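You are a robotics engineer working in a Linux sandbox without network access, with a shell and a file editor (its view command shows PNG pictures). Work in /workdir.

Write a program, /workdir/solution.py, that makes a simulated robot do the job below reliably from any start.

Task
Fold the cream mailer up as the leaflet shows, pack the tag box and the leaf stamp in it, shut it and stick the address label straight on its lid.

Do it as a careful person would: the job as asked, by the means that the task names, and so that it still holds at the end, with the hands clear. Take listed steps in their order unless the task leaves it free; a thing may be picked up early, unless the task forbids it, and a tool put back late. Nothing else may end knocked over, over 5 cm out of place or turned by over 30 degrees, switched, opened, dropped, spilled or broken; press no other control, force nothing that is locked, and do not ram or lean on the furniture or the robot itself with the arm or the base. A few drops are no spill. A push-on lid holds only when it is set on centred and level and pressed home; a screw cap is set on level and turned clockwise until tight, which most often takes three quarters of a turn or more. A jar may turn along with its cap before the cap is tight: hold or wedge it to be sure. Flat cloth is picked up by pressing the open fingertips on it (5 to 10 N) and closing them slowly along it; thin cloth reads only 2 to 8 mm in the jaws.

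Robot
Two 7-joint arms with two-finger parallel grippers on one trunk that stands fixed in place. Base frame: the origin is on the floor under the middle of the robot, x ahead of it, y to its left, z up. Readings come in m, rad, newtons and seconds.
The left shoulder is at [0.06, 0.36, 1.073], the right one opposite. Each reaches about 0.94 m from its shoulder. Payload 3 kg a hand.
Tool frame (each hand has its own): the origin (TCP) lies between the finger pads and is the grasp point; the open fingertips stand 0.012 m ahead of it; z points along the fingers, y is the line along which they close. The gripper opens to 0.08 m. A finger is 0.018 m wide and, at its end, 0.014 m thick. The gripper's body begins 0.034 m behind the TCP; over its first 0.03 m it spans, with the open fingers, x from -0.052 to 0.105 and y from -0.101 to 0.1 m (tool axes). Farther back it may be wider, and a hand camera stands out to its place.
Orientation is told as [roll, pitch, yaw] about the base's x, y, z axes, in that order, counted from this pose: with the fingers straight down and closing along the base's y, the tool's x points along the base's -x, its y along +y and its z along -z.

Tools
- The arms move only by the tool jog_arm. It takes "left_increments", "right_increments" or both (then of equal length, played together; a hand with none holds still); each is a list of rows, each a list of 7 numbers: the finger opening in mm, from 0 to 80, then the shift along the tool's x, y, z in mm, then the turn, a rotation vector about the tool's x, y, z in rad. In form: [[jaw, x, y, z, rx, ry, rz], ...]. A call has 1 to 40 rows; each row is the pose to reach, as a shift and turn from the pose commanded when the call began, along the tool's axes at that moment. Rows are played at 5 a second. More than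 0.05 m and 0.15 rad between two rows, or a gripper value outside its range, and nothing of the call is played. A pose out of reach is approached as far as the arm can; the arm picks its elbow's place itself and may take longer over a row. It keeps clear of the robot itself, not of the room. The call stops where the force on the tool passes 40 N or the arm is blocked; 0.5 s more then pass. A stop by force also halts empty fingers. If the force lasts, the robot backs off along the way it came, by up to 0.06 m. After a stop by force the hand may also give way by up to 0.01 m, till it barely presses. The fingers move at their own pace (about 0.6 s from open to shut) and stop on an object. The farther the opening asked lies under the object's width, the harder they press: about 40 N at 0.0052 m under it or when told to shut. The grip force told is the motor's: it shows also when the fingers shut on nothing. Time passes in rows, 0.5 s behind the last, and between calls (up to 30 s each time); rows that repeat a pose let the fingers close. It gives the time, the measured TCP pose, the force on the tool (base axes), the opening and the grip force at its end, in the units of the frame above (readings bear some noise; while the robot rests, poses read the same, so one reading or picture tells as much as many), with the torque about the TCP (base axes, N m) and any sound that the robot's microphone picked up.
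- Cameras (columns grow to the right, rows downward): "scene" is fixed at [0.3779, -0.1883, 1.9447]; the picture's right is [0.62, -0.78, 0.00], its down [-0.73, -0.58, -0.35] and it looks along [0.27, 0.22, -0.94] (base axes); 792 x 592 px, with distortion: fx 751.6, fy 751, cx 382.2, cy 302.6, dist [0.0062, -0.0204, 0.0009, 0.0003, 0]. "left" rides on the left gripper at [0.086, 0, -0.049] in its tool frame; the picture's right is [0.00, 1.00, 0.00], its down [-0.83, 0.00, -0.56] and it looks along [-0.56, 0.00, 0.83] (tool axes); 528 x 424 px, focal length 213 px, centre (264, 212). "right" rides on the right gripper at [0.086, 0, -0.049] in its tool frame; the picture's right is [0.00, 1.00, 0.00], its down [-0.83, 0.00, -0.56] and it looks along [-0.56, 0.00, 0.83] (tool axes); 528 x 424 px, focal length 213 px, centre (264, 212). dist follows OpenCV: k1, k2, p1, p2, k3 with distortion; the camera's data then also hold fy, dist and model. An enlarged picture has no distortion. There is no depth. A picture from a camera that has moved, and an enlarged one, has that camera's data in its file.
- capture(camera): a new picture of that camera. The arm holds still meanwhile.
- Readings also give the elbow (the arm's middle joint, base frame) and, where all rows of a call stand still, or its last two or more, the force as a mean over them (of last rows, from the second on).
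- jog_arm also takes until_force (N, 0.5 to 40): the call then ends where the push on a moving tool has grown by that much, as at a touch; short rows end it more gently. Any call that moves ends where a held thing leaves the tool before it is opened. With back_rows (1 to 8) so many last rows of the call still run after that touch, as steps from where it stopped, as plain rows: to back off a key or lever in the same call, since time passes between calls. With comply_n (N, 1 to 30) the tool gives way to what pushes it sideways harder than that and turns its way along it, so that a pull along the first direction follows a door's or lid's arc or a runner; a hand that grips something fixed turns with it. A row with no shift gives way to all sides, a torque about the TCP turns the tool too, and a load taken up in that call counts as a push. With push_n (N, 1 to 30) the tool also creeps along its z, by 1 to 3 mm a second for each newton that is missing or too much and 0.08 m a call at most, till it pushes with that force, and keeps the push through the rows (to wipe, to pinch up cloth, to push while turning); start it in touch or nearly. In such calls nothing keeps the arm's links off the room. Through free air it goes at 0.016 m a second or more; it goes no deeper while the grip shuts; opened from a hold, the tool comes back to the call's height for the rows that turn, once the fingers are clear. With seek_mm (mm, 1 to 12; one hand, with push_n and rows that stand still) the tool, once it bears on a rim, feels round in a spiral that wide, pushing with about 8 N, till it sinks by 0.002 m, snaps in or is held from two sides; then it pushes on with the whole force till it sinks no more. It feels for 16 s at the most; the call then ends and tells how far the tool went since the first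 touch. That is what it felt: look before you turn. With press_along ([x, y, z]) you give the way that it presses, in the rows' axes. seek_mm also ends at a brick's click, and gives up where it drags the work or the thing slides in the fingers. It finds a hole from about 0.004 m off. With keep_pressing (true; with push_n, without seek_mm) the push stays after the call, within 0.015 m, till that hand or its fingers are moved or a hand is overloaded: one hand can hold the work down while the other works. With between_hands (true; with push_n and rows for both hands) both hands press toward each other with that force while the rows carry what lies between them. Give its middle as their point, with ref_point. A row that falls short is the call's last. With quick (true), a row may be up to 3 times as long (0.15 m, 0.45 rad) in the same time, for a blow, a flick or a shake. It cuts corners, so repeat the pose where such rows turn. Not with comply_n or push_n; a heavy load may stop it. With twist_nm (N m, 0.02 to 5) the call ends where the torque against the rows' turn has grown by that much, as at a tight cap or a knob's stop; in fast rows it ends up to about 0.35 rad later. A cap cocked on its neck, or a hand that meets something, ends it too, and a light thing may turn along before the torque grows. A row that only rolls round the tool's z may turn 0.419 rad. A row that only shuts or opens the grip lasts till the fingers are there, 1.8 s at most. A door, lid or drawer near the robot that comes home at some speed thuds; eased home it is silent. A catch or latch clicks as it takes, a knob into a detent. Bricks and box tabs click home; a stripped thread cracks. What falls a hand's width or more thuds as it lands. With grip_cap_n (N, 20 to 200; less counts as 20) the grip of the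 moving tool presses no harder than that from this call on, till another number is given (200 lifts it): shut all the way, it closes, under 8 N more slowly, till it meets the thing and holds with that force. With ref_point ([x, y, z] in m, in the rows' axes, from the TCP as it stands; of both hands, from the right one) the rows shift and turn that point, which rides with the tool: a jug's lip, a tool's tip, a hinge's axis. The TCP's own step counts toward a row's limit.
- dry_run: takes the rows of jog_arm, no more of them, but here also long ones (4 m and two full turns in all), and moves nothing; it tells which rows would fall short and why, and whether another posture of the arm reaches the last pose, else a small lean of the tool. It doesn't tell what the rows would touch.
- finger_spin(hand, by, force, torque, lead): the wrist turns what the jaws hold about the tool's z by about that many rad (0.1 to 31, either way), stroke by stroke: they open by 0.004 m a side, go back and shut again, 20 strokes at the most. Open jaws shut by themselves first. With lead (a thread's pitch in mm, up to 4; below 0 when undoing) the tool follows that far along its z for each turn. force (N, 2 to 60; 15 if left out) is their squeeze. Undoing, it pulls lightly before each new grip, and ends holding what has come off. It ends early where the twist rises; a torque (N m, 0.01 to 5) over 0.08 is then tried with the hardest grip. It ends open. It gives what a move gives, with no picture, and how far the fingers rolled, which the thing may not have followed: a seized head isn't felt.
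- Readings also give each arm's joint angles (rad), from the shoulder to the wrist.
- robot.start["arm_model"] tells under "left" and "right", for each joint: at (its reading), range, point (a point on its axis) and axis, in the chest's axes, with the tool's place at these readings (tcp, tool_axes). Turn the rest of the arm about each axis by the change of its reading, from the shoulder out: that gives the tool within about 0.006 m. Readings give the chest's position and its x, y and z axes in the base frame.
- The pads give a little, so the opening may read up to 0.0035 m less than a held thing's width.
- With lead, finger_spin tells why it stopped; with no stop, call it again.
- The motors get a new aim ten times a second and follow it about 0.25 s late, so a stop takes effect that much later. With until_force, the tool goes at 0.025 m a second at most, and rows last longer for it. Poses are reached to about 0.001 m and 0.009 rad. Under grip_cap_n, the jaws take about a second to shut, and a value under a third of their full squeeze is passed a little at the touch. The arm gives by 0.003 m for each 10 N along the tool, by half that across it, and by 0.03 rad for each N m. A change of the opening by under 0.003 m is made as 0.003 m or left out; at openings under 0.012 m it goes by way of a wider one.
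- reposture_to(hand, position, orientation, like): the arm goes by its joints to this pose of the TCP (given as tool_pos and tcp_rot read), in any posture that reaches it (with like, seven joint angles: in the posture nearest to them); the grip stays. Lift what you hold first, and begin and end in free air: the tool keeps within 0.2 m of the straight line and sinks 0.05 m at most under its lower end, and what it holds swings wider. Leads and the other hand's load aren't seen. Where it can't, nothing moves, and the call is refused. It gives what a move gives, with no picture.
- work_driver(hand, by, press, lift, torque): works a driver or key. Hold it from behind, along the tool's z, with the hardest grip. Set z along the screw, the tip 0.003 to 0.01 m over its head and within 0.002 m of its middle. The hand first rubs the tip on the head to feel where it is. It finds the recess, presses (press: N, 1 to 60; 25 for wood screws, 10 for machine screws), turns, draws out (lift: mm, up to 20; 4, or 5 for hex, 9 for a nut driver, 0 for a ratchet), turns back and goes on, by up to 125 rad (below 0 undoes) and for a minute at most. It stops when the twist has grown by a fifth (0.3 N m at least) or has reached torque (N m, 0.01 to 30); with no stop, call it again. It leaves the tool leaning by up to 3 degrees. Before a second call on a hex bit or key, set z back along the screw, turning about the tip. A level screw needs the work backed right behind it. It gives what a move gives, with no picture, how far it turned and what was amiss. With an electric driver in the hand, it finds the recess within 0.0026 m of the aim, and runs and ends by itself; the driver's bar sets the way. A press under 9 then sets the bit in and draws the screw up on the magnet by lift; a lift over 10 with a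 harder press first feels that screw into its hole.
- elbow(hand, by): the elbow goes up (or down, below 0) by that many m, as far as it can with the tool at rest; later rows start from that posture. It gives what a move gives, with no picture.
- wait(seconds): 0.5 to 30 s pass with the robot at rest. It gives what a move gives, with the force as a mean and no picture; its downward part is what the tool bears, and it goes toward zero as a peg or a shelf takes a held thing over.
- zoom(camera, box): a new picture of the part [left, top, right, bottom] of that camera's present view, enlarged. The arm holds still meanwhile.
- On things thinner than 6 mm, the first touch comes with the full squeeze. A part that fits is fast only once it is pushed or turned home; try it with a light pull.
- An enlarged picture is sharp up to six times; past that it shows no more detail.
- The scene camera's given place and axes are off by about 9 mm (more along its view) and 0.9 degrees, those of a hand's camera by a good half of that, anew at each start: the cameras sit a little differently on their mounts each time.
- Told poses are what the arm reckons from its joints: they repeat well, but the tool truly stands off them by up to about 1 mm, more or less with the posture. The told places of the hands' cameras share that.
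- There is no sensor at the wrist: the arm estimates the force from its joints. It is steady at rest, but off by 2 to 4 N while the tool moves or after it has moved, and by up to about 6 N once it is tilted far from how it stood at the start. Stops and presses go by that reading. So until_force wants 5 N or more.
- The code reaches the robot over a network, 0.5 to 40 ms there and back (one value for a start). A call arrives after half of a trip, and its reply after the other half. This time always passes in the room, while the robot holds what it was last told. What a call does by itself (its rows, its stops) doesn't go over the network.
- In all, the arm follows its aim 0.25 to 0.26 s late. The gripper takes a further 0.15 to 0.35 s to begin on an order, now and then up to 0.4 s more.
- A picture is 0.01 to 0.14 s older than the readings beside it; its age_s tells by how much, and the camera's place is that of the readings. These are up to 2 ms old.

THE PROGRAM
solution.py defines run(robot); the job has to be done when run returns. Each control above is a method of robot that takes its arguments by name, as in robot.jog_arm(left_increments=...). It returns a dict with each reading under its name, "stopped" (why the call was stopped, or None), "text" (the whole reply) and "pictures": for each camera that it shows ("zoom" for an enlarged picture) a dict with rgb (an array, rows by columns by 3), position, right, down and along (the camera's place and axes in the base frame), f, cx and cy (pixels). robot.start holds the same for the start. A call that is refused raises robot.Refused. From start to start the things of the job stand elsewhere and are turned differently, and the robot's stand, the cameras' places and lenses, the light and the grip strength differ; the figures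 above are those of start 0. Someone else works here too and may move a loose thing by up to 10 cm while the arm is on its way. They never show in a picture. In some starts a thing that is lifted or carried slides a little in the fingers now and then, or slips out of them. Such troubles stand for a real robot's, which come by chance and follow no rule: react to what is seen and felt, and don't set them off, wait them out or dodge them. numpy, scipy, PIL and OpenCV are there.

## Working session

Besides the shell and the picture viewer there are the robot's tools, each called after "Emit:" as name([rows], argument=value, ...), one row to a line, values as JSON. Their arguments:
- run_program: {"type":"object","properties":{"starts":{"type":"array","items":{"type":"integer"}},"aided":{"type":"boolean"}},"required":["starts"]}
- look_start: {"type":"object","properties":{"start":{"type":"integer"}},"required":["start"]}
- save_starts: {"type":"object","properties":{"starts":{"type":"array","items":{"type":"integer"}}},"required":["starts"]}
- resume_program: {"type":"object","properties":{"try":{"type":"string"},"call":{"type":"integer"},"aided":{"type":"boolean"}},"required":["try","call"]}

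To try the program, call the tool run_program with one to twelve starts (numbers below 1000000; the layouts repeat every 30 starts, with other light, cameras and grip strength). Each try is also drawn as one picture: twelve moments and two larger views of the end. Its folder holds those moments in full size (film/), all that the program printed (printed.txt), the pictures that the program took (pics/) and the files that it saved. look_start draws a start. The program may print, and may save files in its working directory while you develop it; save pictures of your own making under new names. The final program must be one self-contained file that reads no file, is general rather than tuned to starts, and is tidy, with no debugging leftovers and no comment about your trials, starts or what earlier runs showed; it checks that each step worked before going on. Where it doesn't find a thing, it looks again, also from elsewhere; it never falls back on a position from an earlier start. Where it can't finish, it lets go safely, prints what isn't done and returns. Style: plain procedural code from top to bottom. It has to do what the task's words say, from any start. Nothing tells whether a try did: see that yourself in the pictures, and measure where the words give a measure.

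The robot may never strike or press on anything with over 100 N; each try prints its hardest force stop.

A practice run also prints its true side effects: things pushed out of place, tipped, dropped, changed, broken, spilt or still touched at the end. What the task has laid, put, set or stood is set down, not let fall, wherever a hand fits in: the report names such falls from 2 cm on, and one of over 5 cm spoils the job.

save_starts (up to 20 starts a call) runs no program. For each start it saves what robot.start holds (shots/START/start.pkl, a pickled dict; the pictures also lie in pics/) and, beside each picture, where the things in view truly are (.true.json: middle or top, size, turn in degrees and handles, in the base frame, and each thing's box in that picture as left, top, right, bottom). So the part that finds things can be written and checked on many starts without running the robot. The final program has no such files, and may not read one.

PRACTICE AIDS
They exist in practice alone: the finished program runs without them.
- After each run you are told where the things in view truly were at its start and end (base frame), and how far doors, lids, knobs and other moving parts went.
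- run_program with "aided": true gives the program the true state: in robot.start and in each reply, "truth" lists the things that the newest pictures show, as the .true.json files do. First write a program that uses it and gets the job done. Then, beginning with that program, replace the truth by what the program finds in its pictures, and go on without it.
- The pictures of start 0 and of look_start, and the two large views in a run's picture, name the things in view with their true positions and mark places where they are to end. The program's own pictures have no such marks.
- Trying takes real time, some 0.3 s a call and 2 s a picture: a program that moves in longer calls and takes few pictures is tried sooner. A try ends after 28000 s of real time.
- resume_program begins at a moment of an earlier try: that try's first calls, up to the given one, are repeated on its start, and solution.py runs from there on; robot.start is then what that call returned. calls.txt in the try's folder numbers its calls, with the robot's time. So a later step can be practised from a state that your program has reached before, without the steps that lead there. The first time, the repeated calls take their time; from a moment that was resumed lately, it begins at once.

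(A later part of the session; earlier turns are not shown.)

```bash
cd /workdir && cat dev/fold.py
```

```text
# ---------------------------------------------------------------- holding the mailer

def park(s, height=200.0):
    """Take a hand out to its side of the mailer."""
    travel({s: pose_at(vec(-50, s * 270, height), hand_axes(s * V), 60)}, height)


def inspect(s, *names, **limits):
    """Look at the mailer from above one side."""
    travel({s: pose_at(vec(-10, s * 110, 250), hand_axes(s * V, s * V, 10), 80)}, 250)
    return look(s, *names, **limits)


def see_mailer(looking, *arguments):
    """Look at the free-standing mailer; if it has been moved, follow it and look again."""
    try:
        looking(*arguments)
    except Trouble:
        looking(*arguments)


def press(s, point, axes, jaw=0.0, depth=9.0, height=150.0):
    """Hold the flat blank down with the fingertips."""
    target = touching(point, -W, axes, jaw)
    travel({s: target}, height)
    move(s, shifted(target, 12 * W), shifted(target, 4 * W))
    move(s, shifted(target, -depth * W), speed=15)
    if force(s)[2] > 24:
        bear_down(s, (21 - force(s)[2]) / 2.5)


def bear_down(s, depth):
    move(s, shifted(state['aim'][s], -depth * W), speed=15)


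def lift_off(s):
    move(s, shifted(state['aim'][s], 18 * W), speed=60, loose=True)


def take_hold(s, grip, back, what, thickest=5.0, squeeze=0.0):
    """Come in along the fingers, shut them and check that card is between them."""
    move(s, shifted(grip, -back * grip[1][:, 2]), grip, speed=130)
    width = jaws(s, squeeze)
    if not 1.5 < width < thickest:
        raise Trouble(f'the {what} is not in the fingers')
    elbow_up(s)


def let_go(s, opening=28.0, back=55.0):
    jaws(s, opening)
    move(s, shifted(state['aim'][s], 6 * W - back * state['aim'][s][1][:, 2]))


def hold_front_wall(s):
    grip = pose_at(vec(-59, s * 55, 42), hand_axes(s * V, s * V, 30), 42)
    travel({s: shifted(grip, -50 * grip[1][:, 2])}, 120)
    take_hold(s, grip, 50, 'front wall')


def hold_side_wall(s):
    grip = pose_at(vec(-38, s * 90, 40), hand_axes(-U, -U, 12), 32)
    travel({s: shifted(grip, -40 * grip[1][:, 2])}, 130)
    take_hold(s, grip, 40, 'side wall', thickest=13.0, squeeze=6.0)
    bear_down(s, 5)


def hold_lid(s, depth):
    """Grip the upright lid by its top corner and press the mailer onto the table with it."""
    grip = pose_at(vec(61, s * 86, 158), hand_axes(s * V, s * V, 48), 64, depth=0.0)
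    travel({s: shifted(grip, state['frame'] @ vec(-31, s * 120, 0))}, 195)
    take_hold(s, grip, 70, 'lid')
    bear_down(s, depth)


def release():
    """Put back what is carried, let go of the mailer and take both hands clear."""
    if state['load'] is not None:
        travel({-1: state['load']})
        move(-1, state['load'], speed=60, loose=True)
        jaws(-1, min(80, measured(-1)[2] + 26))
        state['load'] = None
    for s in HAND:
        _, axes, width = measured(s)
        if state['aim'][s][2] < width - 1.5:
            jaws(s, min(80, width + 30))
        move(s, shifted(state['aim'][s], -50 * axes[:, 2]), speed=80, loose=True)
    for s in HAND:
        park(s, 260)


# ---------------------------------------------------------------- placing the blank

def survey():
    """Find the blank, the board and the table's edge, and choose where to fold and where to pack."""
    for x, y, height in ((560, 200, 410), (600, 260, 380), (520, 150, 430)):
        travel({s: (vec(x, s * y, TABLE + height), hand_axes(-U, U, 4), 80.0) for s in HAND}, 300)
        views = [take_view(s) for s in HAND]
        state['board'], turned, share = fit_rectangle(views[1], BOARD_SIZE, vec(640, -190, BOARD_TOP), 0.0, -1, 170, 18)
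        if share > 0.55 and find_mailer(views[0], 180, 55):
            break
    else:
        raise Trouble('the blank and the board are not to be seen')
    board_side = state['board'][1] + (100 * cos(turned) + 160 * abs(sin(turned)))
    x = max(525, find_table_edge(views) + 74)
    farthest = max(np.interp(x, (535, 580), (250, 225)), board_side + 267)
    state['place'] = vec(min(state['origin'][0], x), np.clip(board_side + 315, 135, farthest), TABLE)
    farthest = max(np.interp(x, (535, 580), (265, 180)), board_side + 200)
    state['packing place'] = vec(x, np.clip(board_side + 240, 135, farthest), TABLE)
    travel({-1: (vec(450, -330, 0), DOWNWARD, 80.0)}, 260)


def locate():
    """Find the mailer from high up, wherever it has got to."""
    for u, v in ((-60, 30), (-20, 110), (-110, -20)):
        travel({1: pose_at(vec(u, v, 290), hand_axes(-U), 80)}, 290)
        if find_mailer(take_view(1)):
            return
    raise Trouble('the mailer is not to be seen')


def in_place():
    return np.all(np.abs(state['origin'] - state['place']) < (11, 6, 1)) and abs(heading()) < 3


def slide_blank():
    """Draw the flat blank by its two sides in turn to where both hands reach all of it, square to the robot."""
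    for _ in range(16):
        locate()
        if in_place():
            return
        spots = vec(48, 142, CARD), vec(48, -142, CARD)
        ways = [state['place'] + spot - state['origin'] - state['frame'] @ spot for spot in spots]
        spot, way = max(zip(spots, ways), key=lambda pair: np.linalg.norm(pair[1]) - 0.3 * pair[1][0])
        camera = unit(state['frame'].T @ way) * np.sign(way @ (V - U))
        aside = np.cross(W, camera)
        press(1, spot, hand_axes(camera, aside * np.sign(aside @ (V - U) + 1e-6), 18), depth=5.0, height=90)
        move(1, shifted(state['aim'][1], 1.05 * way), speed=30, loose=True)
        lift_off(1)
        shift_mailer(way / 2, 0.0)
    raise Trouble('the blank does not go where it is slid')


def carry_tray():
    """Slide the mailer into place by the front wall, which the left hand holds, and let go."""
    position, axes, jaw = state['aim'][1]
    position, axes = state['place'] + local(position), state['frame'].T @ axes
    move(1, (position, axes, jaw), speed=80, loose=True)
    state.update(origin=state['place'], frame=np.eye(3))
    let_go(1)


def slide_tray(place):
    state['place'] = place
    hold_front_wall(1)
    carry_tray()
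    park(1)


def regain():
    """After a mishap: hands clear, find the mailer again and bring it back to its place."""
    release()
    if 'place' not in state:
        return
    if state['angles']['front'] < 70:
        return slide_blank()
    locate()
    inspect(1)
    if not in_place() and state['angles']['lid'] < 30:
        slide_tray(state['place'])
        inspect(1)
    park(1)


def calibrate_cameras():
    """Fit each hand camera's mount to its pictures of the flat blank from three sides."""
    for s in HAND:
        park(-s, 250)
        views = []
        for u, v, w, camera in ((-60, 20, 250, -U), (60, 130, 120, -U), (20, 90, 150, s * V), (60, 120, 200, U)):
            move(s, pose_at(vec(u, s * v, w), hand_axes(camera), 80))
            settle(s)
            views.append(take_view(s))
        move(s, pose_at(vec(0, s * 170, 210), hand_axes(s * V), 80))
        stages = (16, 12, 8, 6), (4, 3, 2, 2), (4, 3, 2, 2, 1.5)
        if not find_mailer(views[0]) or [refine_mailer(views, calibrate=True, reaches=stage) for stage in stages][-1] < 0.85:
            raise Trouble('the pictures of the blank do not agree')
    state['calibrated'] = True


# ---------------------------------------------------------------- raising flaps off the table

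def feel_table(s, spot, axes):
    """The height at which the table reads under this hand, felt through the card."""
    tip = pose_at(spot + CARD * W, axes)
    move(s, shifted(tip, 12 * W), shifted(tip, 4 * W))
    for _ in range(3):
        move(s, shifted(tip, 2.5 * W))
        stopped = move(s, shifted(tip, -2 * W), speed=3)
        floor = local(measured(s)[0])[2] - TIP - CARD
        move(s, shifted(tip, 6 * W))
        if not stopped:
            break
    return floor


def lift_edge(s, hinge, out, length, axes, floor, squeeze, feel, top, hold):
    """Push a finger's corner against a flap's edge and carry the edge up by friction."""
    def corner(point):
        return pose_at(point, axes, side=-out, reach=FINGER)

    edge = hinge + length * out + (floor - MID) * W
    move(s, corner(edge + 10 * out + 9 * W), corner(edge + 10 * out + 4 * W), speed=100)
    if local(measured(s)[0])[2] - TIP - floor > 6:
        state['place'] = state['place'] - 10 * state['frame'] @ out
        raise Trouble('there is no room for the fingers beside the blank')
    move(s, corner(edge + 8 * out + 1.6 * W), corner(edge + 3 * out + 1.6 * W), speed=12)
    skim = (2.1 - (local(measured(s)[0])[2] - TIP - floor)) * W
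    move(s, corner(edge + 2 * out + skim), corner(edge - feel * out + skim), speed=8)
    slack = (local(measured(s)[0]) - edge) @ out - FINGER
    log('   floor', round(floor, 2), 'height', round(local(measured(s)[0])[2] - TIP - floor, 2), 'slack', round(slack, 2))
    start = hinge + slack * out + (floor + 0.2) * W
    arc = [on_flap(start, out, W, angle, length - squeeze, 0.8) for angle in (0, 3, *np.linspace(10, top, top // 8))]
    away = [on_flap(hinge, out, W, angle, length + gap) for angle, gap in ((top - 4, 12), (top - 25, 35))]
    move(s, *map(corner, arc), loose=True)
    pause(hold)
    move(s, *map(corner, away), speed=100, loose=True)


def raise_flap(s, name, hinge, out, length, camera, least, floor=None, squeeze=3.5, feel=4.5, top=80, hold=2.0):
    """Lift a flap off the table until it stays up by at least `least` degrees."""
    axes = hand_axes(camera)
    for attempt in range(6):
        travel({s: pose_at(hinge + (length + 20) * out, axes, 70)}, 125)
        if look(s, name) >= least:
            return
        if floor is None:
            floor = feel_table(s, hinge + (length - 18) * out - MID * W, axes)
        lift_edge(s, hinge, out, length, axes, floor - 0.15 * attempt, squeeze + 0.5 * attempt, feel + attempt, top, hold)
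    raise Trouble(f'a flap ({name}) does not come up')


def fold_back_ear(s):
    """Push a raised back ear right over, so that it springs back to upright."""
    hinge, out, axes = vec(84, s * 90, MID), s * V, hand_axes(-U, s * V, 20)

    def corner(point):
        return pose_at(point, axes, side=-out, reach=FINGER)

    under = [hinge + 56 * (cos(a) * out + sin(a) * W) - 13 * W - 4 * out for a in range(35, 76, 10)]
    over = [on_flap(hinge, out, W, a, 42, MID) for a in np.linspace(85, 153, 9)]
    back = [on_flap(hinge, out, W, a, r, MID) for a, r in ((130, 42), (110, 42), (90, 42), (70, 48), (70, 80))]
    entry = hinge + 62 * out + 14 * W
    for _ in range(3):
        if state['angles']['back ear', s] > 80:
            return
        move(s, corner(entry + 12 * out + 50 * W), corner(entry))
        move(s, *map(corner, [entry - 12 * out] + under + over), speed=50, loose=True)
        pause(10)
        move(s, *map(corner, back), speed=80, loose=True)
        travel({s: pose_at(vec(60, s * 190, 0), hand_axes(-U), 70)}, 120)
        look(s, ('back ear', s), low=20)
    raise Trouble('a back ear does not stand')


def crease_side(s):
    """Stand up the back ear and raise the inner wall on one side."""
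    holding = hand_axes(-s * V, -s * V, 25)
    travel({s: pose_at(vec(84, s * 170, 0), hand_axes(-U), 70), -s: pose_at(vec(-20, -s * 100, 0), holding, 60)})
    press(-s, vec(-20, -s * 30, CARD), holding, 60, depth=7.5)
    raise_flap(s, ('back ear', s), vec(84, s * 90, MID), s * V, 56, -U, least=24)
    fold_back_ear(s)
    raise_flap(s, ('inner', s), vec(-20, s * 159, MID), s * V, 58, -U, least=30, hold=6.0)
    lift_off(-s)


def fold_front_wall():
    """Scoop the slightly raised front wall up with the narrow side of the fingers and push it right over."""
    hinge, out = vec(-59, -4, MID), -U

    def axes(a):
        return hand_axes(out, out, np.interp(a, (60, 150), (12, 27)))

    def under(a, gap=0.0):
        tip = on_flap(hinge, out, W, a, np.interp(a, (20, 50), (55, 58)), MID) + gap * out + axes(a) @ vec(9, 0, 13)
        return pose_at(tip + max(0, 4 - tip[2]) * W, axes(a))

    def over(a):
        return pushing(hinge, out, W, a, np.interp(a, (85, 125, 150), (48, 52, 47)), axes(a))

    move(1, shifted(under(12, 25), 70 * W), shifted(under(12, 25), 25 * W), shifted(under(12, 14), 4 * W), under(12, 10))
    move(1, *map(under, range(12, 77, 8)), *map(over, np.linspace(85, 149, 9)), speed=40, loose=True)
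    pause(14)
    move(1, *map(over, (130, 110, 90, 75)), shifted(over(75), state['frame'] @ (20 * out + 30 * W)), speed=80, loose=True)


def stand_front_wall():
    """Lift the front wall by its edge and fold it over, while the right hand holds the base down."""
    holding = turn(V, 20) @ hand_axes(U, -V, 20)
    travel({-1: pose_at(vec(10, -200, 0), hand_axes(-V)), 1: pose_at(vec(-45, 24, 0), hand_axes(V))})
    floor = feel_table(1, vec(-45, 24, 0), hand_axes(V))
    travel({1: pose_at(vec(-138, 60, 0), hand_axes(V), 70)}, 125)
    press(-1, vec(10, -40, CARD), holding, depth=13.0)
    raise_flap(1, 'front', vec(-59, 24, MID), -U, 59, V, least=13, floor=floor, squeeze=5.5, feel=10, top=50, hold=3.0)
    for enough in (82, 82, 75, 65):
        lift_off(-1)
        if state['angles']['front'] > enough:
            return travel({-1: pose_at(vec(0, -170, 0), hand_axes(-V), 60)})
        press(-1, vec(13, -42, CARD), holding, depth=13.0, height=30)
        fold_front_wall()
        travel({1: pose_at(vec(-100, 70, 0), hand_axes(V), 70)}, 130)
        state['angles'].update({('front ear', s): -12.0 for s in HAND})
        look(1, 'front')
    raise Trouble('the front wall does not stand')


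# ---------------------------------------------------------------- erecting the tray

def fold_front_ear(s):
    """Sweep a front ear round until it nearly lies on the front wall, while the other hand holds that wall."""
    axes, hinge = hand_axes(s * V, s * V, 8), vec(-59, s * 90, 37)

    def sweep(angle):
        return pushing(hinge, s * V, U, angle, 38, axes)

    travel({s: pose_at(vec(-75, s * 150, 0), hand_axes(s * V), 70)}, 130)
    hold_front_wall(-s)
    state['angles']['front'] = 90
    for _ in range(4):
        if look(s, ('front ear', s), low=-20) > 80:
            return let_go(-s)
        start = shifted(sweep(0), state['frame'] @ (-24 * U))
        travel({s: start}, 110)
        move(s, start)
        path = [sweep(a) for a in (*range(0, 150, 10), 153)]
        move(s, *path, speed=60, loose=True)
        pause(10)
        move(s, *path[:6:-1], raised(path[7], 110), speed=100, loose=True)
        travel({s: pose_at(vec(-75, s * 150, 0), hand_axes(s * V), 70)}, 130)
    raise Trouble('a front ear does not stay in')


def raise_back_wall():
    """Turn the back wall up by its left ear in two goes; the right hand then holds it by the lid."""
    def held(angle, lean, jaw):
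        return pose_at(on_flap(vec(59, 90, MID), U, W, angle, 33, -41), hand_axes(-U, U, lean), jaw, depth=0.0)

    travel({1: pose_at(vec(-20, 150, 0), hand_axes(V), 70)}, 200)
    hold_front_wall(-1)
    rest = max(0.0, look(1, 'back', high=90))
    travel({1: pose_at(vec(120, 90, 0), hand_axes(-U, U, 20), 34)}, 130)
< truncated lines 353-385 >
...orce(s)[2] > 31:
                    break
                depth -= min(3.0, (34.5 - force(s)[2]) / 2.8)
            depth += 2.5 * bool(stopped)
            pause(2)
        if 'click' in state['heard']:
            return True
    raise Trouble('a side wall does not lock')


def lock(*names):
    state['angles'].update(dict.fromkeys(names, 90.0))
    state['locked'].update(names)


def roll_over(s):
    """Stand a side wall up, roll it over the ears and lock it in the slots."""
    upright = hand_axes(-U)

    def pulled(outer, inner, jaw=0.0):
        point = vec(-6, s * 93, MID)
        for angle, length in ((outer, 59), ((outer + inner) / 2, 7), (inner, 36)):
            point = on_flap(point, s * V, W, angle, length)
        return pose_at(point, hand_axes(-U, s * V, 90 - inner), jaw)

    def inner_finger(v, w, jaw, reach):
        return pose_at(vec(-6, s * v, w), upright, jaw, side=-s * V, reach=jaw / 2 + reach)

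    def over(angle, radius, jaw, reach):
        _, v, w = on_flap(vec(0, 90, 60), W, -V, angle, radius, 3)
        return inner_finger(v, w, jaw, reach)

    def astride(w, jaw, v=90.5):
        return pose_at(vec(-6, s * v, w), upright, jaw)

    closing = [(a, min(70, 38 * sin(a) + 3 * abs(cos(a)) + 6 + 0.4 * (135 - a))) for a in np.linspace(90, 135, 7)]
    travel({s: pose_at(vec(-30, s * 150, 0), upright, 70)}, 160)
    look(s)
    take_hold(s, shifted(pulled(0, 64, 70), -2 * W), 60, 'inner wall')
    move(s, *[pulled(outer, min(64 + outer, 101)) for outer in range(0, 85, 6)], speed=80)
    pause(4)
    jaws(s, 60)
    move(s, inner_finger(85, 135, 70, FINGER))
    for _ in range(2):
        move(s, inner_finger(178, 135, 70, FINGER), inner_finger(178, 82, 70, FINGER))
        move(s, *[over(a, 45 + a / 13, 70, FINGER) for a in range(0, 91, 10)], speed=80, loose=True)
        move(s, *[over(a, 38, jaw, 0) for a, jaw in closing], speed=60, loose=True)
        move(s, astride(33, 28, 83), astride(27, 20), astride(25, 16), speed=20, loose=True)
        seated = seat_tabs(s)
        move(s, astride(30, 24), astride(40, 60), astride(135, 60), speed=100, loose=True)
        if seated:
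            return lock(*[(part, s) for part in ('outer', 'top', 'inner', 'front ear', 'back ear')])
    raise Trouble('a side wall does not roll over')


def close_left_side():
    """Raise the back wall, and hold it up until the left side is locked round the ears."""
    raise_back_wall()
    roll_over(1)
    park(1)
    let_go(-1, 40, 70)
    park(-1)


def close_right_side():
    """Lock the right side, then slide the finished tray to where it is packed."""
    inspect(1)
    hold_front_wall(1)
    bear_down(1, 5)
    roll_over(-1)
    lock('front', 'back')
    state['angles']['lid'] = -1.0
    state['place'] = state['packing place']
    travel({-1: pose_at(vec(-50, -330, 0), hand_axes(-U), 70)}, 190)
    bear_down(1, -4)
    carry_tray()
    park(1)


# ---------------------------------------------------------------- packing and shutting
# Each thing to be packed, and the v of its place in the tray.
GOODS = {'tag box': 28, 'leaf stamp': -30}


def make_room(place):
    """Slide the tray aside from a thing that lies too close to it for the hand."""
    lacking = 245 + local(place)[1]
    if lacking > 5:
        slide_tray(state['origin'] + lacking * V)


def pick_up(name):
    """Take a thing by its sides; close to the feeder, by its near end and with the hand leant back.

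    Return the width held, how far from the thing's middle and the lean, or None.
    """
    (length, _), width, _, _ = THINGS[name]
    top, turned, _ = find_thing(name, make_room)
    along = vec(cos(turned), sin(turned), 0)
    back, lean = (length / 2 - 10, 18) if abs(top[0] - state['board'][0]) < 62 else (0, 0)
    grip = top + 3 * W - back * along, hand_axes(-along, -along, lean), width + 26.0
    move(-1, shifted(grip, 75 * W), shifted(grip, 50 * W))
    if move(-1, grip, speed=25, until_force=15) or abs(jaws(-1, 0) - width) > 5:
        jaws(-1, 80)
        return None
    held, state['load'] = measured(-1)[2], shifted(grip, W, 0.0)
    if lean:
        move(-1, shifted(state['load'], 22 * W), shifted(state['load'], 30 * W - 30 * along), speed=80, loose=True)
    return held, back, lean


def look_into_tray(v, jaw):
    travel({-1: pose_at(vec(-15, v, 150), hand_axes(-U), jaw)}, 115)
    look(-1)


def in_tray(name):
    return colour_patch(state['view'], name, state['origin'] + 20 * W, (52, 80)) is not None


def pack(name):
    """Carry a thing from the board into the tray, and see that it lies there."""
    v, (x, y, _) = GOODS[name], state['packing place']
    for _ in range(6):
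        if name in state['carried']:
            see_mailer(look_into_tray, v, 80.0)
            if in_tray(name):
                return
            state['carried'].remove(name)
        grasp = pick_up(name)
        if grasp is None:
            continue
        held, back, lean = grasp
        travel({-1: (vec(x - 15, min(y - 255, state['load'][0][1]), 0), DOWNWARD, 0.0)}, 115)
        if state['place'][1] != y:
            slide_tray(state['packing place'])
        see_mailer(look_into_tray, v, 0.0)
        if measured(-1)[2] > held - 5:
            place = pose_at(vec(-back, v, 31.5 + 16 * sin(lean)), hand_axes(-U, -U, lean), depth=0.0)
            move(-1, shifted(place, 80 * W), shifted(place, 15 * W), speed=120)
            move(-1, place, speed=25, until_force=15)
        state['load'] = None
        state['carried'].add(name)
        jaws(-1, held + 7)
        move(-1, raised(state['aim'][-1], 115))
    raise Trouble(f'the {name} is not in the tray')


def fold_tuck():
    """Push the tuck flap forward and down while the right hand holds the lid."""
    axes = hand_axes(-U)

    def sweep(angle):
        return pushing(vec(61, 25, 175.3), W, -U, angle, np.interp(angle, (75, 105), (42, 33)), axes)

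    for _ in range(4):
        park(-1)
        if inspect(1, 'tuck') > 55:
            return
        hold_lid(-1, 8)
        start = shifted(sweep(0), state['frame'] @ (18 * U))
        travel({1: start}, 265)
        move(1, start)
        path = [sweep(a) for a in range(0, 116, 10)] + [sweep(115)]
        move(1, *path, speed=60, loose=True)
        pause(8)
        move(1, *path[:5:-1], raised(path[6], 265), speed=100, loose=True)
        park(1, 255)
        let_go(-1, 40, 70)
    raise Trouble('the tuck flap does not stay folded')


def fold_wing(s):
    """Sweep a wing of the upright lid round until it nearly lies on the lid, while the other hand holds the tray."""
    axes = hand_axes(s * V, s * V, 65)

    def sweep(angle):
        return pushing(vec(60 - 9 * cos(angle), s * 82.6, 122), s * V, -U, angle, 40, axes)

    travel({s: pose_at(vec(-50, s * 200, 0), hand_axes(s * V), 70)}, 170)
    hold_side_wall(-s)
    for _ in range(4):
        if inspect(s, ('wing', s)) > 86:
            return let_go(-s)
        start = shifted(sweep(0), state['frame'] @ (30 * U))
        aside = shifted(start, state['frame'] @ (s * 40 * V + 35 * W))
        move(s, pose_at(vec(-50, s * 200, 230), hand_axes(s * V, s * V, 20)))
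        move(s, shifted(aside, state['frame'] @ (-70 * U + 20 * W)), aside, start)
        path = [sweep(a) for a in (*range(0, 150, 10), 155)]
        move(s, *path, speed=60, loose=True)
        pause(11)
        move(s, *path[:7:-1], shifted(path[8], state['frame'] @ (s * 60 * V + 40 * W)), speed=100, loose=True)
        travel({s: pose_at(vec(-50, s * 200, 0), hand_axes(s * V), 70)}, 170)
    raise Trouble('a wing of the lid does not stay in')


def lid_angle():
    """Look how far the lid is shut; it is open as long as the stamp's red shows in the tray."""
    inspect(1, 'lid', low=-10, high=95)
    if in_tray('leaf stamp'):
        look(1, 'lid', low=-10, high=75)
    return state['angles']['lid']


def shut_lid():
    """Take lid and tuck flap between the fingers like a roof, lead the flap into the tray and press the lid home."""
    hinge = vec(61, 0, 60.35)

    def roof(tilt, fold, spare=0.0):
        axes = hand_axes(V, U, min(np.interp(state['origin'][0], (540, 580), (45, 37)), 53 - tilt))
        front = on_flap(on_flap(hinge, W, -U, tilt, 115), W, -U, tilt + fold, 31, MID)
        normal, back = on_flap(0, W, -U, tilt, 0, 1), axes[:, 1] * np.sign(axes[0, 1])
        jaw = (MID + spare - (front - hinge) @ normal) / (back @ normal)
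        return pose_at(front + jaw / 2 * back, axes, jaw)

    def pushed(u, w, pitch, jaw):
        return pose_at(vec(u, 0, w), hand_axes(V, U, pitch), jaw, side=U, reach=jaw / 2)

    park(-1)
    for _ in range(3):
        lid = lid_angle()
        if lid > 85:
            return
        tuck = look(1, 'tuck', low=40)
        tilt = min(lid + 15, 58)
        start = roof(lid, tuck - 20, 18)
        travel({1: start}, 250)
        move(1, start, speed=120)
        squeeze = [(lid, tuck, 12), (lid + 3, tuck + 3, 9), (tilt - 5, tuck + 8, 6)]
        squeeze += [(tilt, 87, 3), (tilt, 95, 2), (tilt, 103, 1), (tilt, 112, 0)]
        move(1, *[roof(*shape) for shape in squeeze], speed=30, loose=True)
        move(1, *[roof(angle, 112) for angle in np.linspace(tilt + 4, 72, 14)], speed=70, loose=True)
        move(1, pushed(-1, 78, -15, 53), pushed(-2, 75, -10, 56), pushed(-3, 72, -5, 62), speed=15, loose=True)
        move(1, pushed(-3, 70, -3, 70), pushed(-3, 68, -1, 79), pushed(-3, 68, -1, 79), speed=15, loose=True)
        move(1, pushed(-4, 62, 0, 79), pushed(-4, 54, 0, 79), speed=10, loose=True)
        pause(6)
        move(1, raised(state['aim'][1], 180), loose=True)
        shift_mailer(-8 * state['frame'][:, 0], 0.0)
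        state['angles'].update(lid=91, tuck=88)
    raise Trouble('the lid does not stay shut')


# ---------------------------------------------------------------- the label

def pick_label():
    """Pinch the right corner of the label where it overhangs the feeder, and peel it off; return that corner's u on the lid."""
    centre, turned, view = find_thing('label')
    deep, left = vec(cos(turned), sin(turned), 0), vec(-sin(turned), cos(turned), 0)
    beside = centre + np.array([[along * deep + across * left for across in range(-30, 31, 5)] for along in (-44, 44)])
    near, far = sample(view['colour'], project(view, beside)).mean(1) @ vec(-1, 0, 1)
    overhang = 1 if near > far else -1
    axes = hand_axes(-deep, -left, 67)
    grip = centre + 28 * overhang * deep - 28 * left + 5 * W - TIP * axes[:, 2], axes, 26.0
    away = shifted(grip, -40 * left + 12 * W)
    travel({-1: away}, 190)
    move(-1, away, shifted(grip, -18 * left + 3 * W), speed=120)
    if move(-1, grip, speed=40):
        raise Trouble('the fingers do not reach the label')
    jaws(-1, 0)
    state['load'] = shifted(grip, 3 * W, 0.0)
    move(-1, shifted(grip, 15 * W, 0.0), shifted(grip, 55 * W + 15 * overhang * deep, 0.0), speed=25, loose=True)
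    return 28 * overhang


def dab(u, v, axes):
    spot = touching(vec(u, v, 61.7), -W, axes)
    move(1, shifted(spot, 6 * W), speed=120)
    move(1, shifted(spot, -3.5 * W), shifted(spot, -3.5 * W), speed=20, loose=True)


def stick_label():
    """Lay the label's free end on the lid, press it on with the other hand, let go and press down the rest."""
    def held(v, w, jaw=0.0):
        return pose_at(vec(u, v, w), twist @ hand_axes(-U, -V, 62), jaw, depth=0.0)

    u, twist = pick_label(), np.eye(3)
    see_mailer(inspect, 1)
    hanging, presser = turn(U, -35), hand_axes(V, V, 15)
    travel({-1: held(-50, 140)}, 160)
    for _ in range(3):
        move(-1, held(-50, 140), speed=60)
        guess = state['origin'] + state['frame'] @ vec(0, -14, 115)
        centre, askew, share = fit_rectangle(take_view(1), THINGS['label'][0], guess, 0.0, 1, 15, 20, state['frame'] @ hanging)
        log('hanging', local(centre), round(askew, 1), round(share, 2))
        if share < 0.6:
            raise Trouble('the label is not in the fingers')
        if abs(askew) < 2.5 and abs(local(centre)[0]) < 4:
            break
        twist = turn(hanging[:, 2], -askew) @ twist
        u -= local(centre)[0] + 44 * sin(askew)
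    travel({1: pose_at(vec(0, 120, 130), presser)}, 160)
    move(-1, held(-50, 120), speed=100)
    move(-1, held(-50, 111), held(-54, 100), held(-57.5, 88), speed=20, loose=True)
    state['load'] = None
    move(1, pose_at(vec(0, 10, 100), presser))
    dab(0, 10, presser)
    move(-1, *[held(-58, 92, 10)] * 3, loose=True)
    move(-1, held(-84, 94, 10), speed=20, loose=True)
    move(-1, held(-150, 170, 10))
    park(-1)
    lift_off(1)
    for v in np.linspace(12, -62, 8):
        dab(0, v, hand_axes(-U, V, 10))
        move(1, shifted(state['aim'][1], 10 * W))


def check_box():
    """See that the lid is shut and the label lies straight on it, and take the hands clear."""
    lid = lid_angle()
    guess = state['origin'] + state['frame'] @ vec(0, -21, 62)
    centre, askew, share = fit_rectangle(state['view'], THINGS['label'][0], guess, 0.0, 1, 20, 20, state['frame'])
    log('laid', local(centre), round(askew, 1), round(share, 2))
    park(1)
    if lid < 85 or share < 0.6 or abs(askew) > 6 or np.linalg.norm((centre - guess)[:2]) > 15:
        raise Trouble('the label is not seen straight on a shut lid')


# ---------------------------------------------------------------- the job

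def attempt(step, *arguments):
    """Do a step; after a mishap, start it afresh, twice at the most."""
    for _ in range(2):
        try:
            return step(*arguments)
        except Trouble as trouble:
            log('!! TROUBLE', trouble)
            print(f'Starting a step afresh: {trouble}.')
            regain()
    return step(*arguments)


def run(robot):
    begin(robot)
    steps = [
        ('find the blank', survey),
        ('slide it within reach', slide_blank),
        ('calibrate the cameras on it', calibrate_cameras),
        ('measure its place again', survey),
        ('square it up', slide_blank),
        ('crease its left side', crease_side, 1),
        ('crease its right side', crease_side, -1),
        ('stand the front wall up', stand_front_wall),
        ('fold the right front ear in', fold_front_ear, -1),
        ('fold the left front ear in', fold_front_ear, 1),
        ('raise the back wall and lock the left side', close_left_side),
        ('lock the right side', close_right_side),
        ('pack the tag box', pack, 'tag box'),
        ('pack the leaf stamp', pack, 'leaf stamp'),
        ('fold the tuck flap', fold_tuck),
        ('fold the left wing', fold_wing, 1),
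        ('fold the right wing', fold_wing, -1),
        ('shut the lid', shut_lid),
        ('stick the label on', stick_label),
        ('check the box', check_box),
    ]
    try:
        while steps:
            log('==', steps[0][0])
            attempt(*steps[0][1:])
            steps.pop(0)
    except (Trouble, robot.Refused) as trouble:
        print(f'Stopped: {trouble}. Not done:', '; '.join(step[0] for step in steps))
        release()
```

```bash
cd /workdir && cat dev/motion.py dev/model.py
```

```text
import re

import cv2
import numpy as np
from scipy.spatial.transform import Rotation

U, V, W = np.eye(3)
DOWNWARD = np.diag([-1.0, 1.0, -1.0])
HAND = {1: 'left', -1: 'right'}  # `s` is 1 for the left hand or side, -1 for the right
TABLE = 740.0  # lengths are in mm, angles in degrees
TIP = 12.0  # from the TCP to the fingertips
FINGER = 14.0  # a fingertip's thickness
CARD = 2.7
MID = CARD / 2
SEARCH_MIDDLE = np.array([560.0, 240.0, TABLE])

# What is known so far, chiefly: each hand's commanded pose ('aim') and camera correction ('mount'); the mailer's
# 'origin', 'frame' and crease 'angles'; the 'place' it should have; and where to put back what is carried ('load').
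state = {}


class Trouble(Exception):
    """A step that cannot be finished."""


def vec(*xyz):
    return np.array(xyz, float)


def unit(v):
    return np.asarray(v, float) / np.linalg.norm(v)


def turn(axis, degrees):
    return Rotation.from_rotvec(unit(axis) * np.radians(degrees)).as_matrix()


def cos(degrees):
    return np.cos(np.radians(degrees))


def sin(degrees):
    return np.sin(np.radians(degrees))


# ---------------------------------------------------------------- arm motion
# A pose is (TCP position, tool axes, jaw opening) in the base frame.

def begin(robot):
    state.update(robot=robot, reading=robot.start, heard='', load=None, carried=set(), locked=set())
    state.update(aim={s: measured(s) for s in HAND}, mount={s: np.zeros(6) for s in HAND}, calibrated=False)
    state.update(origin=SEARCH_MIDDLE, frame=np.eye(3), angles=dict.fromkeys(PANELS, 0.0))


def measured(s):
    reading, hand = state['reading'], HAND[s]
    axes = Rotation.from_euler('xyz', reading[hand + '_tcp_rot']).as_matrix() @ DOWNWARD
    jaw = float(np.clip(1000 * reading[hand + '_gripper_width'], 0, 80))
    return 1000 * np.array(reading[hand + '_tool_pos']), axes, jaw


def force(s):
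    return np.array(state['reading'][HAND[s] + '_ft_force'])


def call(control, **arguments):
    """Use one of the robot's controls; keep its readings and the sounds heard, and return its text."""
    state['reading'] = getattr(state['robot'], control)(**arguments)
    state['heard'] += ''.join(line for line in state['reading']['text'].splitlines() if line.startswith('heard'))
    return state['reading']['text']


def as_row(s, pose):
    origin, axes, _ = state['aim'][s]
    shift = axes.T @ (pose[0] - origin)
    spin = Rotation.from_matrix(axes.T @ pose[1]).as_rotvec()
    return [float(x) for x in (pose[2], *shift, *spin)]


def rows_through(s, poses, speed=200.0):
    """Poses five a second that lead from the present aim through the given ones."""
    rows, last = [], state['aim'][s]
    for pose in poses:
        spin = Rotation.from_matrix(last[1].T @ pose[1]).as_rotvec()
        count = max(np.linalg.norm(pose[0] - last[0]) / (speed / 5), np.linalg.norm(spin) / 0.14, 1)
        count = int(np.ceil(count - 1e-6))
        for k in np.arange(1, count + 1) / count:
            rows.append((last[0] + k * (pose[0] - last[0]), last[1] @ Rotation.from_rotvec(k * spin).as_matrix(), pose[2]))
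        last = pose
    return rows


def play(paths, loose=False, repeats=4, **options):
    """Play rows for one or both hands; return why the robot stopped early, or None.

    The rows go on after a jolt at the other hand, after the arms have crowded each other, and
    with `loose` after card that the fingers were only pushing has got away from them.
    """
    count = max(len(rows) for rows in paths.values())
    paths = {s: rows + rows[-1:] * (count - len(rows)) for s, rows in paths.items()}
    for first in range(0, count, 40):
        batch = {s: rows[first:first + 40] for s, rows in paths.items()}
        increments = {HAND[s] + '_increments': [as_row(s, pose) for pose in rows] for s, rows in batch.items()}
        text = call('jog_arm', **increments, **options)
        state['aim'].update({s: rows[-1] for s, rows in batch.items()})
        trace(batch)
        why = state['reading']['stopped'] or ('out of reach' if 'out of reach' in text else None)
        if why is None:
            continue
        recover(batch)
        row, crowded = re.search(r'(?:stopped in|can:) row (\d+)', text), 'other arm' in text
        jolt = any(f'({HAND[s]} hand): the force' in text for s in HAND if s not in paths)
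        if not (row and repeats and (crowded or jolt or loose and 'held thing' in why)):
            return why
        if crowded:
            for s in HAND:
                elbow_up(s)
        done = first + min(int(row.group(1)), len(next(iter(batch.values())))) - 1
        rest = {s: rows_through(s, rows[done:done + 1], 60) + rows[done + 1:] for s, rows in paths.items()}
        return play(rest, loose, repeats - 1, **options)
    return None


def recover(moved):
    """After a stop the robot aims at where its hands are; a hand that was holding the work presses again."""
    wanted = state['aim']
    state['aim'] = {s: (*measured(s)[:2], wanted[s][2]) for s in HAND}
    for s in HAND:
        if s not in moved and np.linalg.norm(wanted[s][0] - state['aim'][s][0]) > 3 and not state.get('recovering'):
            state['recovering'] = True
            move(s, wanted[s], speed=15, loose=True, repeats=1)
            state['recovering'] = False


def move(s, *poses, speed=200.0, **options):
    return play({s: rows_through(s, poses, speed)}, **options)


def move_both(routes, speed=200.0):
    return play({s: rows_through(s, poses, speed) for s, poses in routes.items()})


def pause(seconds):
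    call('wait', seconds=seconds)


def settle(s):
    """If a hand in free air stands off its aim, tell the robot the aim outright, so that both agree on it again."""
    position, axes, _ = state['aim'][s]
    if np.linalg.norm(measured(s)[0] - position) < 1.2:
        return
    orientation = Rotation.from_matrix(axes @ DOWNWARD).as_euler('xyz')
    joints = state['reading'][HAND[s] + '_joint angles']
    try:
        call('reposture_to', hand=HAND[s], position=list(position / 1000), orientation=list(orientation), like=joints)
    except state['robot'].Refused:
        return
    trace({s: [state['aim'][s]]})


def elbow_up(s):
    """Raise an elbow that has swung in toward the other arm."""
    position, axes, _ = measured(s)
    shoulder = vec(60, s * 360, 1073)
    outward = s * unit(np.cross(W, position - 207 * axes[:, 2] - shoulder))
    for _ in range(3):
        if (1000 * np.array(state['reading'][HAND[s] + '_elbow']) - shoulder) @ outward > -50:
            return
        text = call('elbow', hand=HAND[s], by=0.1)
        trace({s: [state['aim'][s]]})
        if 'out of reach' in text:
            return


def jaws(s, opening, **options):
    move(s, *[(*state['aim'][s][:2], opening)] * 2, **options)
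    return measured(s)[2]


def shifted(pose, shift, jaw=None):
    return pose[0] + np.asarray(shift, float), pose[1], pose[2] if jaw is None else jaw


def raised(pose, height):
    """The pose with its TCP at least that high over the table."""
    return shifted(pose, W * max(0.0, TABLE + height - pose[0][2]))


def travel(goals, height=150.0):
    """Take hands up to at least the given height, across, and only then down to that height over their goals."""
    routes = {}
    for s, goal in goals.items():
        level = max(height, min(state['aim'][s][0][2] - TABLE, 260))
        routes[s] = [raised(state['aim'][s], height), raised(goal, level), raised(goal, height)]
    if move_both(routes) == 'out of reach':
        move_both({s: route[-1:] for s, route in routes.items()})
    for s in goals:
        elbow_up(s)
        settle(s)


# ---------------------------------------------------------------- poses in the mailer's frame
# u runs from the front wall to the lid, v to the left, w up; the origin is under the middle of the base.

def hand_axes(camera, toward=U, lean=0.0):
    """A hand pointing down with its camera on the given side, its body then leant toward a direction."""
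    upright = np.column_stack([camera, np.cross(-W, camera), -W])
    return turn(np.cross(W, toward), lean) @ upright


def pose_at(point, axes, jaw=0.0, side=None, reach=0.0, depth=TIP):
    """The pose that puts a spot of the fingers on a point.

    The spot lies `depth` ahead of the TCP and `reach` from it along the jaws, toward `side`.
    """
    tcp = np.asarray(point, float) - depth * axes[:, 2]
    if side is not None:
        tcp = tcp - reach * axes[:, 1] * np.sign(axes[:, 1] @ side)
    return state['origin'] + state['frame'] @ tcp, state['frame'] @ axes, float(jaw)


def touching(point, push, axes, jaw=0.0):
    """The pose in which the fingertips, pushing in the given direction, just touch a point."""
    n = axes.T @ unit(push)
    rounding = 4 * vec(n[0], 0, n[2]) / max(np.hypot(n[0], n[2]), 0.2)
    corner = vec(5, FINGER + jaw / 2, 0) * np.tanh(n / 0.1) + vec(0, 0, TIP - 4) + rounding
    return pose_at(point - axes @ corner, axes, jaw, depth=0.0)


def local(point):
    return state['frame'].T @ (point - state['origin'])


def heading():
    return np.degrees(np.arctan2(state['frame'][1, 0], state['frame'][0, 0]))


def on_flap(hinge, out, up, angle, radius, behind=0.0):
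    """A point of a flap that is folded by `angle`, `behind` its middle plane on the outer side."""
    return hinge + radius * (cos(angle) * out + sin(angle) * up) + behind * (sin(angle) * out - cos(angle) * up)


def pushing(hinge, out, up, angle, radius, axes):
    """The pose in which the fingertips push a flap, from its outer side, to the given angle."""
    return touching(on_flap(hinge, out, up, angle, radius, MID), -on_flap(0, out, up, angle, 0, 1), axes)


# ---------------------------------------------------------------- the mailer's panels
# Each panel: its parent, a point of its crease, the way it points when flat, and its outline (u, v).

def mirrored(half):
    return half + [(u, -v) for u, v in reversed(half)]


def mailer_panels():
    panels = {
        'base': (None, None, None, mirrored([(-59, 93), (59, 93)])),
        'front': ('base', (-59, 0), -U, mirrored([(-108, 0), (-110, 7.5), (-118.3, 11), (-118.3, 90), (-59, 90)])),
        'back': ('base', (59, 0), U, mirrored([(59, 90), (118, 90)])),
        'lid': ('back', (118, 0), U, mirrored([(118, 82.6), (233, 82.6)])),
        'tuck': ('lid', (233, 0), U, mirrored([(233, 77.6), (268, 77.6), (280.7, 72.3), (286, 59.6)])),
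    }
    ear = [(62.5, 90), (116.5, 90), (114.5, 120.5), (100.5, 145.5), (66, 145.5), (62.8, 142)]
    wing = [(120.5, 82.6), (226.5, 82.6), (219, 111), (208.5, 132.4), (170, 132.4), (147.7, 119.8), (133, 107), (124.5, 94)]
    inner = [(-56.2, 159), (-53.5, 217), (53.5, 217), (56.2, 159)]
    for s in HAND:
        panels['front ear', s] = 'front', (0, s * 90), s * V, [(-u, s * v) for u, v in ear]
        panels['back ear', s] = 'back', (0, s * 90), s * V, [(u, s * v) for u, v in ear]
        panels['wing', s] = 'lid', (0, s * 82.6), s * V, [(u, s * v) for u, v in wing]
        panels['outer', s] = 'base', (0, s * 93), s * V, [(-60.6, s * 93), (-60.6, s * 152), (60.6, s * 152), (60.6, s * 93)]
        panels['top', s] = ('outer', s), (0, s * 152), s * V, [(-56, s * 152), (-56, s * 159), (56, s * 159), (56, s * 152)]
        panels['inner', s] = ('top', s), (0, s * 159), s * V, [(u, s * v) for u, v in inner]
    return panels


def rectangle(length, width, centre=(0, 0)):
    return np.array([(-1, -1), (1, -1), (1, 1), (-1, 1)]) * vec(length, width) / 2 + centre


def along_outline(corners, spacing, hole=False):
    """Points spread along an outline and its direction at each, running with the material on the left."""
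    corners = np.array([(u, v, 0.0) for u, v in corners])
    if (np.cross(corners, np.roll(corners, -1, 0))[:, 2].sum() < 0) != hole:
        corners = corners[::-1]
    points, tangents = [], []
    for a, b in zip(corners, np.roll(corners, -1, 0)):
        count = int(np.linalg.norm(b - a) / spacing + 0.3)
        points += [a + (b - a) * (k + 0.5) / count for k in range(count)]
        tangents += [unit(b - a)] * count if count else []
    return np.array(points), np.array(tangents)


def blank_map():
    """The flat blank at half a millimetre a cell, each cell holding its panel's number, or -1."""
    cells = np.full((1200, 1200), -1, np.int32)
    for number, panel in enumerate(PANELS.values()):
        cv2.fillPoly(cells, [np.round(32 * (np.array(panel[3])[:, ::-1] + 300)).astype(np.int32)], number, shift=4)
    return cells


def panel_at(flat_points):
    cell = np.clip(np.round(2 * (flat_points[:, :2] + 300)), 0, 1199).astype(int)
    return BLANK[cell[:, 0], cell[:, 1]]


def blank_edges():
    """Points on all outlines and slots: place, direction, panel, and the flap whose crease it is (or -1)."""
    outlines = [along_outline(panel[3], 5) for panel in PANELS.values()]
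    owners = list(range(len(PANELS))) + [0] * 4
    outlines += [along_outline(rectangle(25, 4.5, centre), 5, hole=True) for centre in rectangle(63, 174.5)]
    points, tangents = (np.vstack(part) for part in zip(*outlines))
    owner = np.repeat(owners, [len(part) for part, _ in outlines])
    beyond = panel_at(points + 0.8 * np.cross(tangents, W))
    return points, tangents, owner, np.where((beyond < 0) | (beyond == owner), -1, np.maximum(owner, beyond))


def panel_poses(origin, frame, angles):
    """For each panel, the turn and the shift that take points of the flat blank into the room."""
    poses = {None: (frame, origin)}
    for name, (parent, crease, out, _) in PANELS.items():
        spin, shift = poses[parent]
        if angles.get(name):
            pivot, fold = vec(*crease, MID), turn(np.cross(out, W), angles[name])
            spin, shift = spin @ fold, shift + spin @ (pivot - fold @ pivot)
        poses[name] = spin, shift
    return (np.array(part) for part in zip(*(poses[name] for name in PANELS)))


def mailer_edges(eye, origin, frame, angles):
    """The edges of the faces turned to a camera: points, directions, and 1 where the face is the brighter side."""
    points, tangents, owner, crease = EDGES
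    spins, shifts = panel_poses(origin, frame, angles)
    eyes = np.einsum('pij,pi->pj', spins, eye - shifts)[owner]
    side, outward = np.sign(eyes[:, 2] - MID)[:, None], np.cross(tangents, W)
    bend = np.array([angles.get(name, 0.0) for name in PANELS] + [0.0])[crease][:, None]
    flat = points + MID * (1 + side) * W - MID * side * sin(bend) * outward
    cut_shows, upward = ((eyes - points) * outward).sum(1) > 0, side[:, 0] * spins[owner, 2, 2]
    brighter = (crease < 0) & (upward > np.where(cut_shows, 0.4, 0.9))
    places = np.einsum('nij,nj->ni', spins[owner], flat) + shifts[owner]
    return places, np.einsum('nij,nj->ni', spins[owner], side * tangents), 1.0 * brighter


def edges_in_sight(eye, points, origin, frame, angles):
    """Which of the mailer's edges show: no other panel hides them, and they are no flat crease."""
    _, _, owner, crease = EDGES
    shows = np.array([angles.get(name, 0.0) for name in PANELS] + [90.0])[crease] > 55
    for number, (spin, shift) in enumerate(zip(*panel_poses(origin, frame, angles))):
        near, far = (points - shift) @ spin - MID * W, (eye - shift) @ spin - MID * W
        part = near[:, 2] / (near[:, 2] - far[2] + 1e-9)
        shows &= (owner == number) | (part <= 0) | (part > 1) | (panel_at(near + part[:, None] * (far - near)) != number)
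    return shows


PANELS = mailer_panels()
BLANK = blank_map()
EDGES = blank_edges()
```

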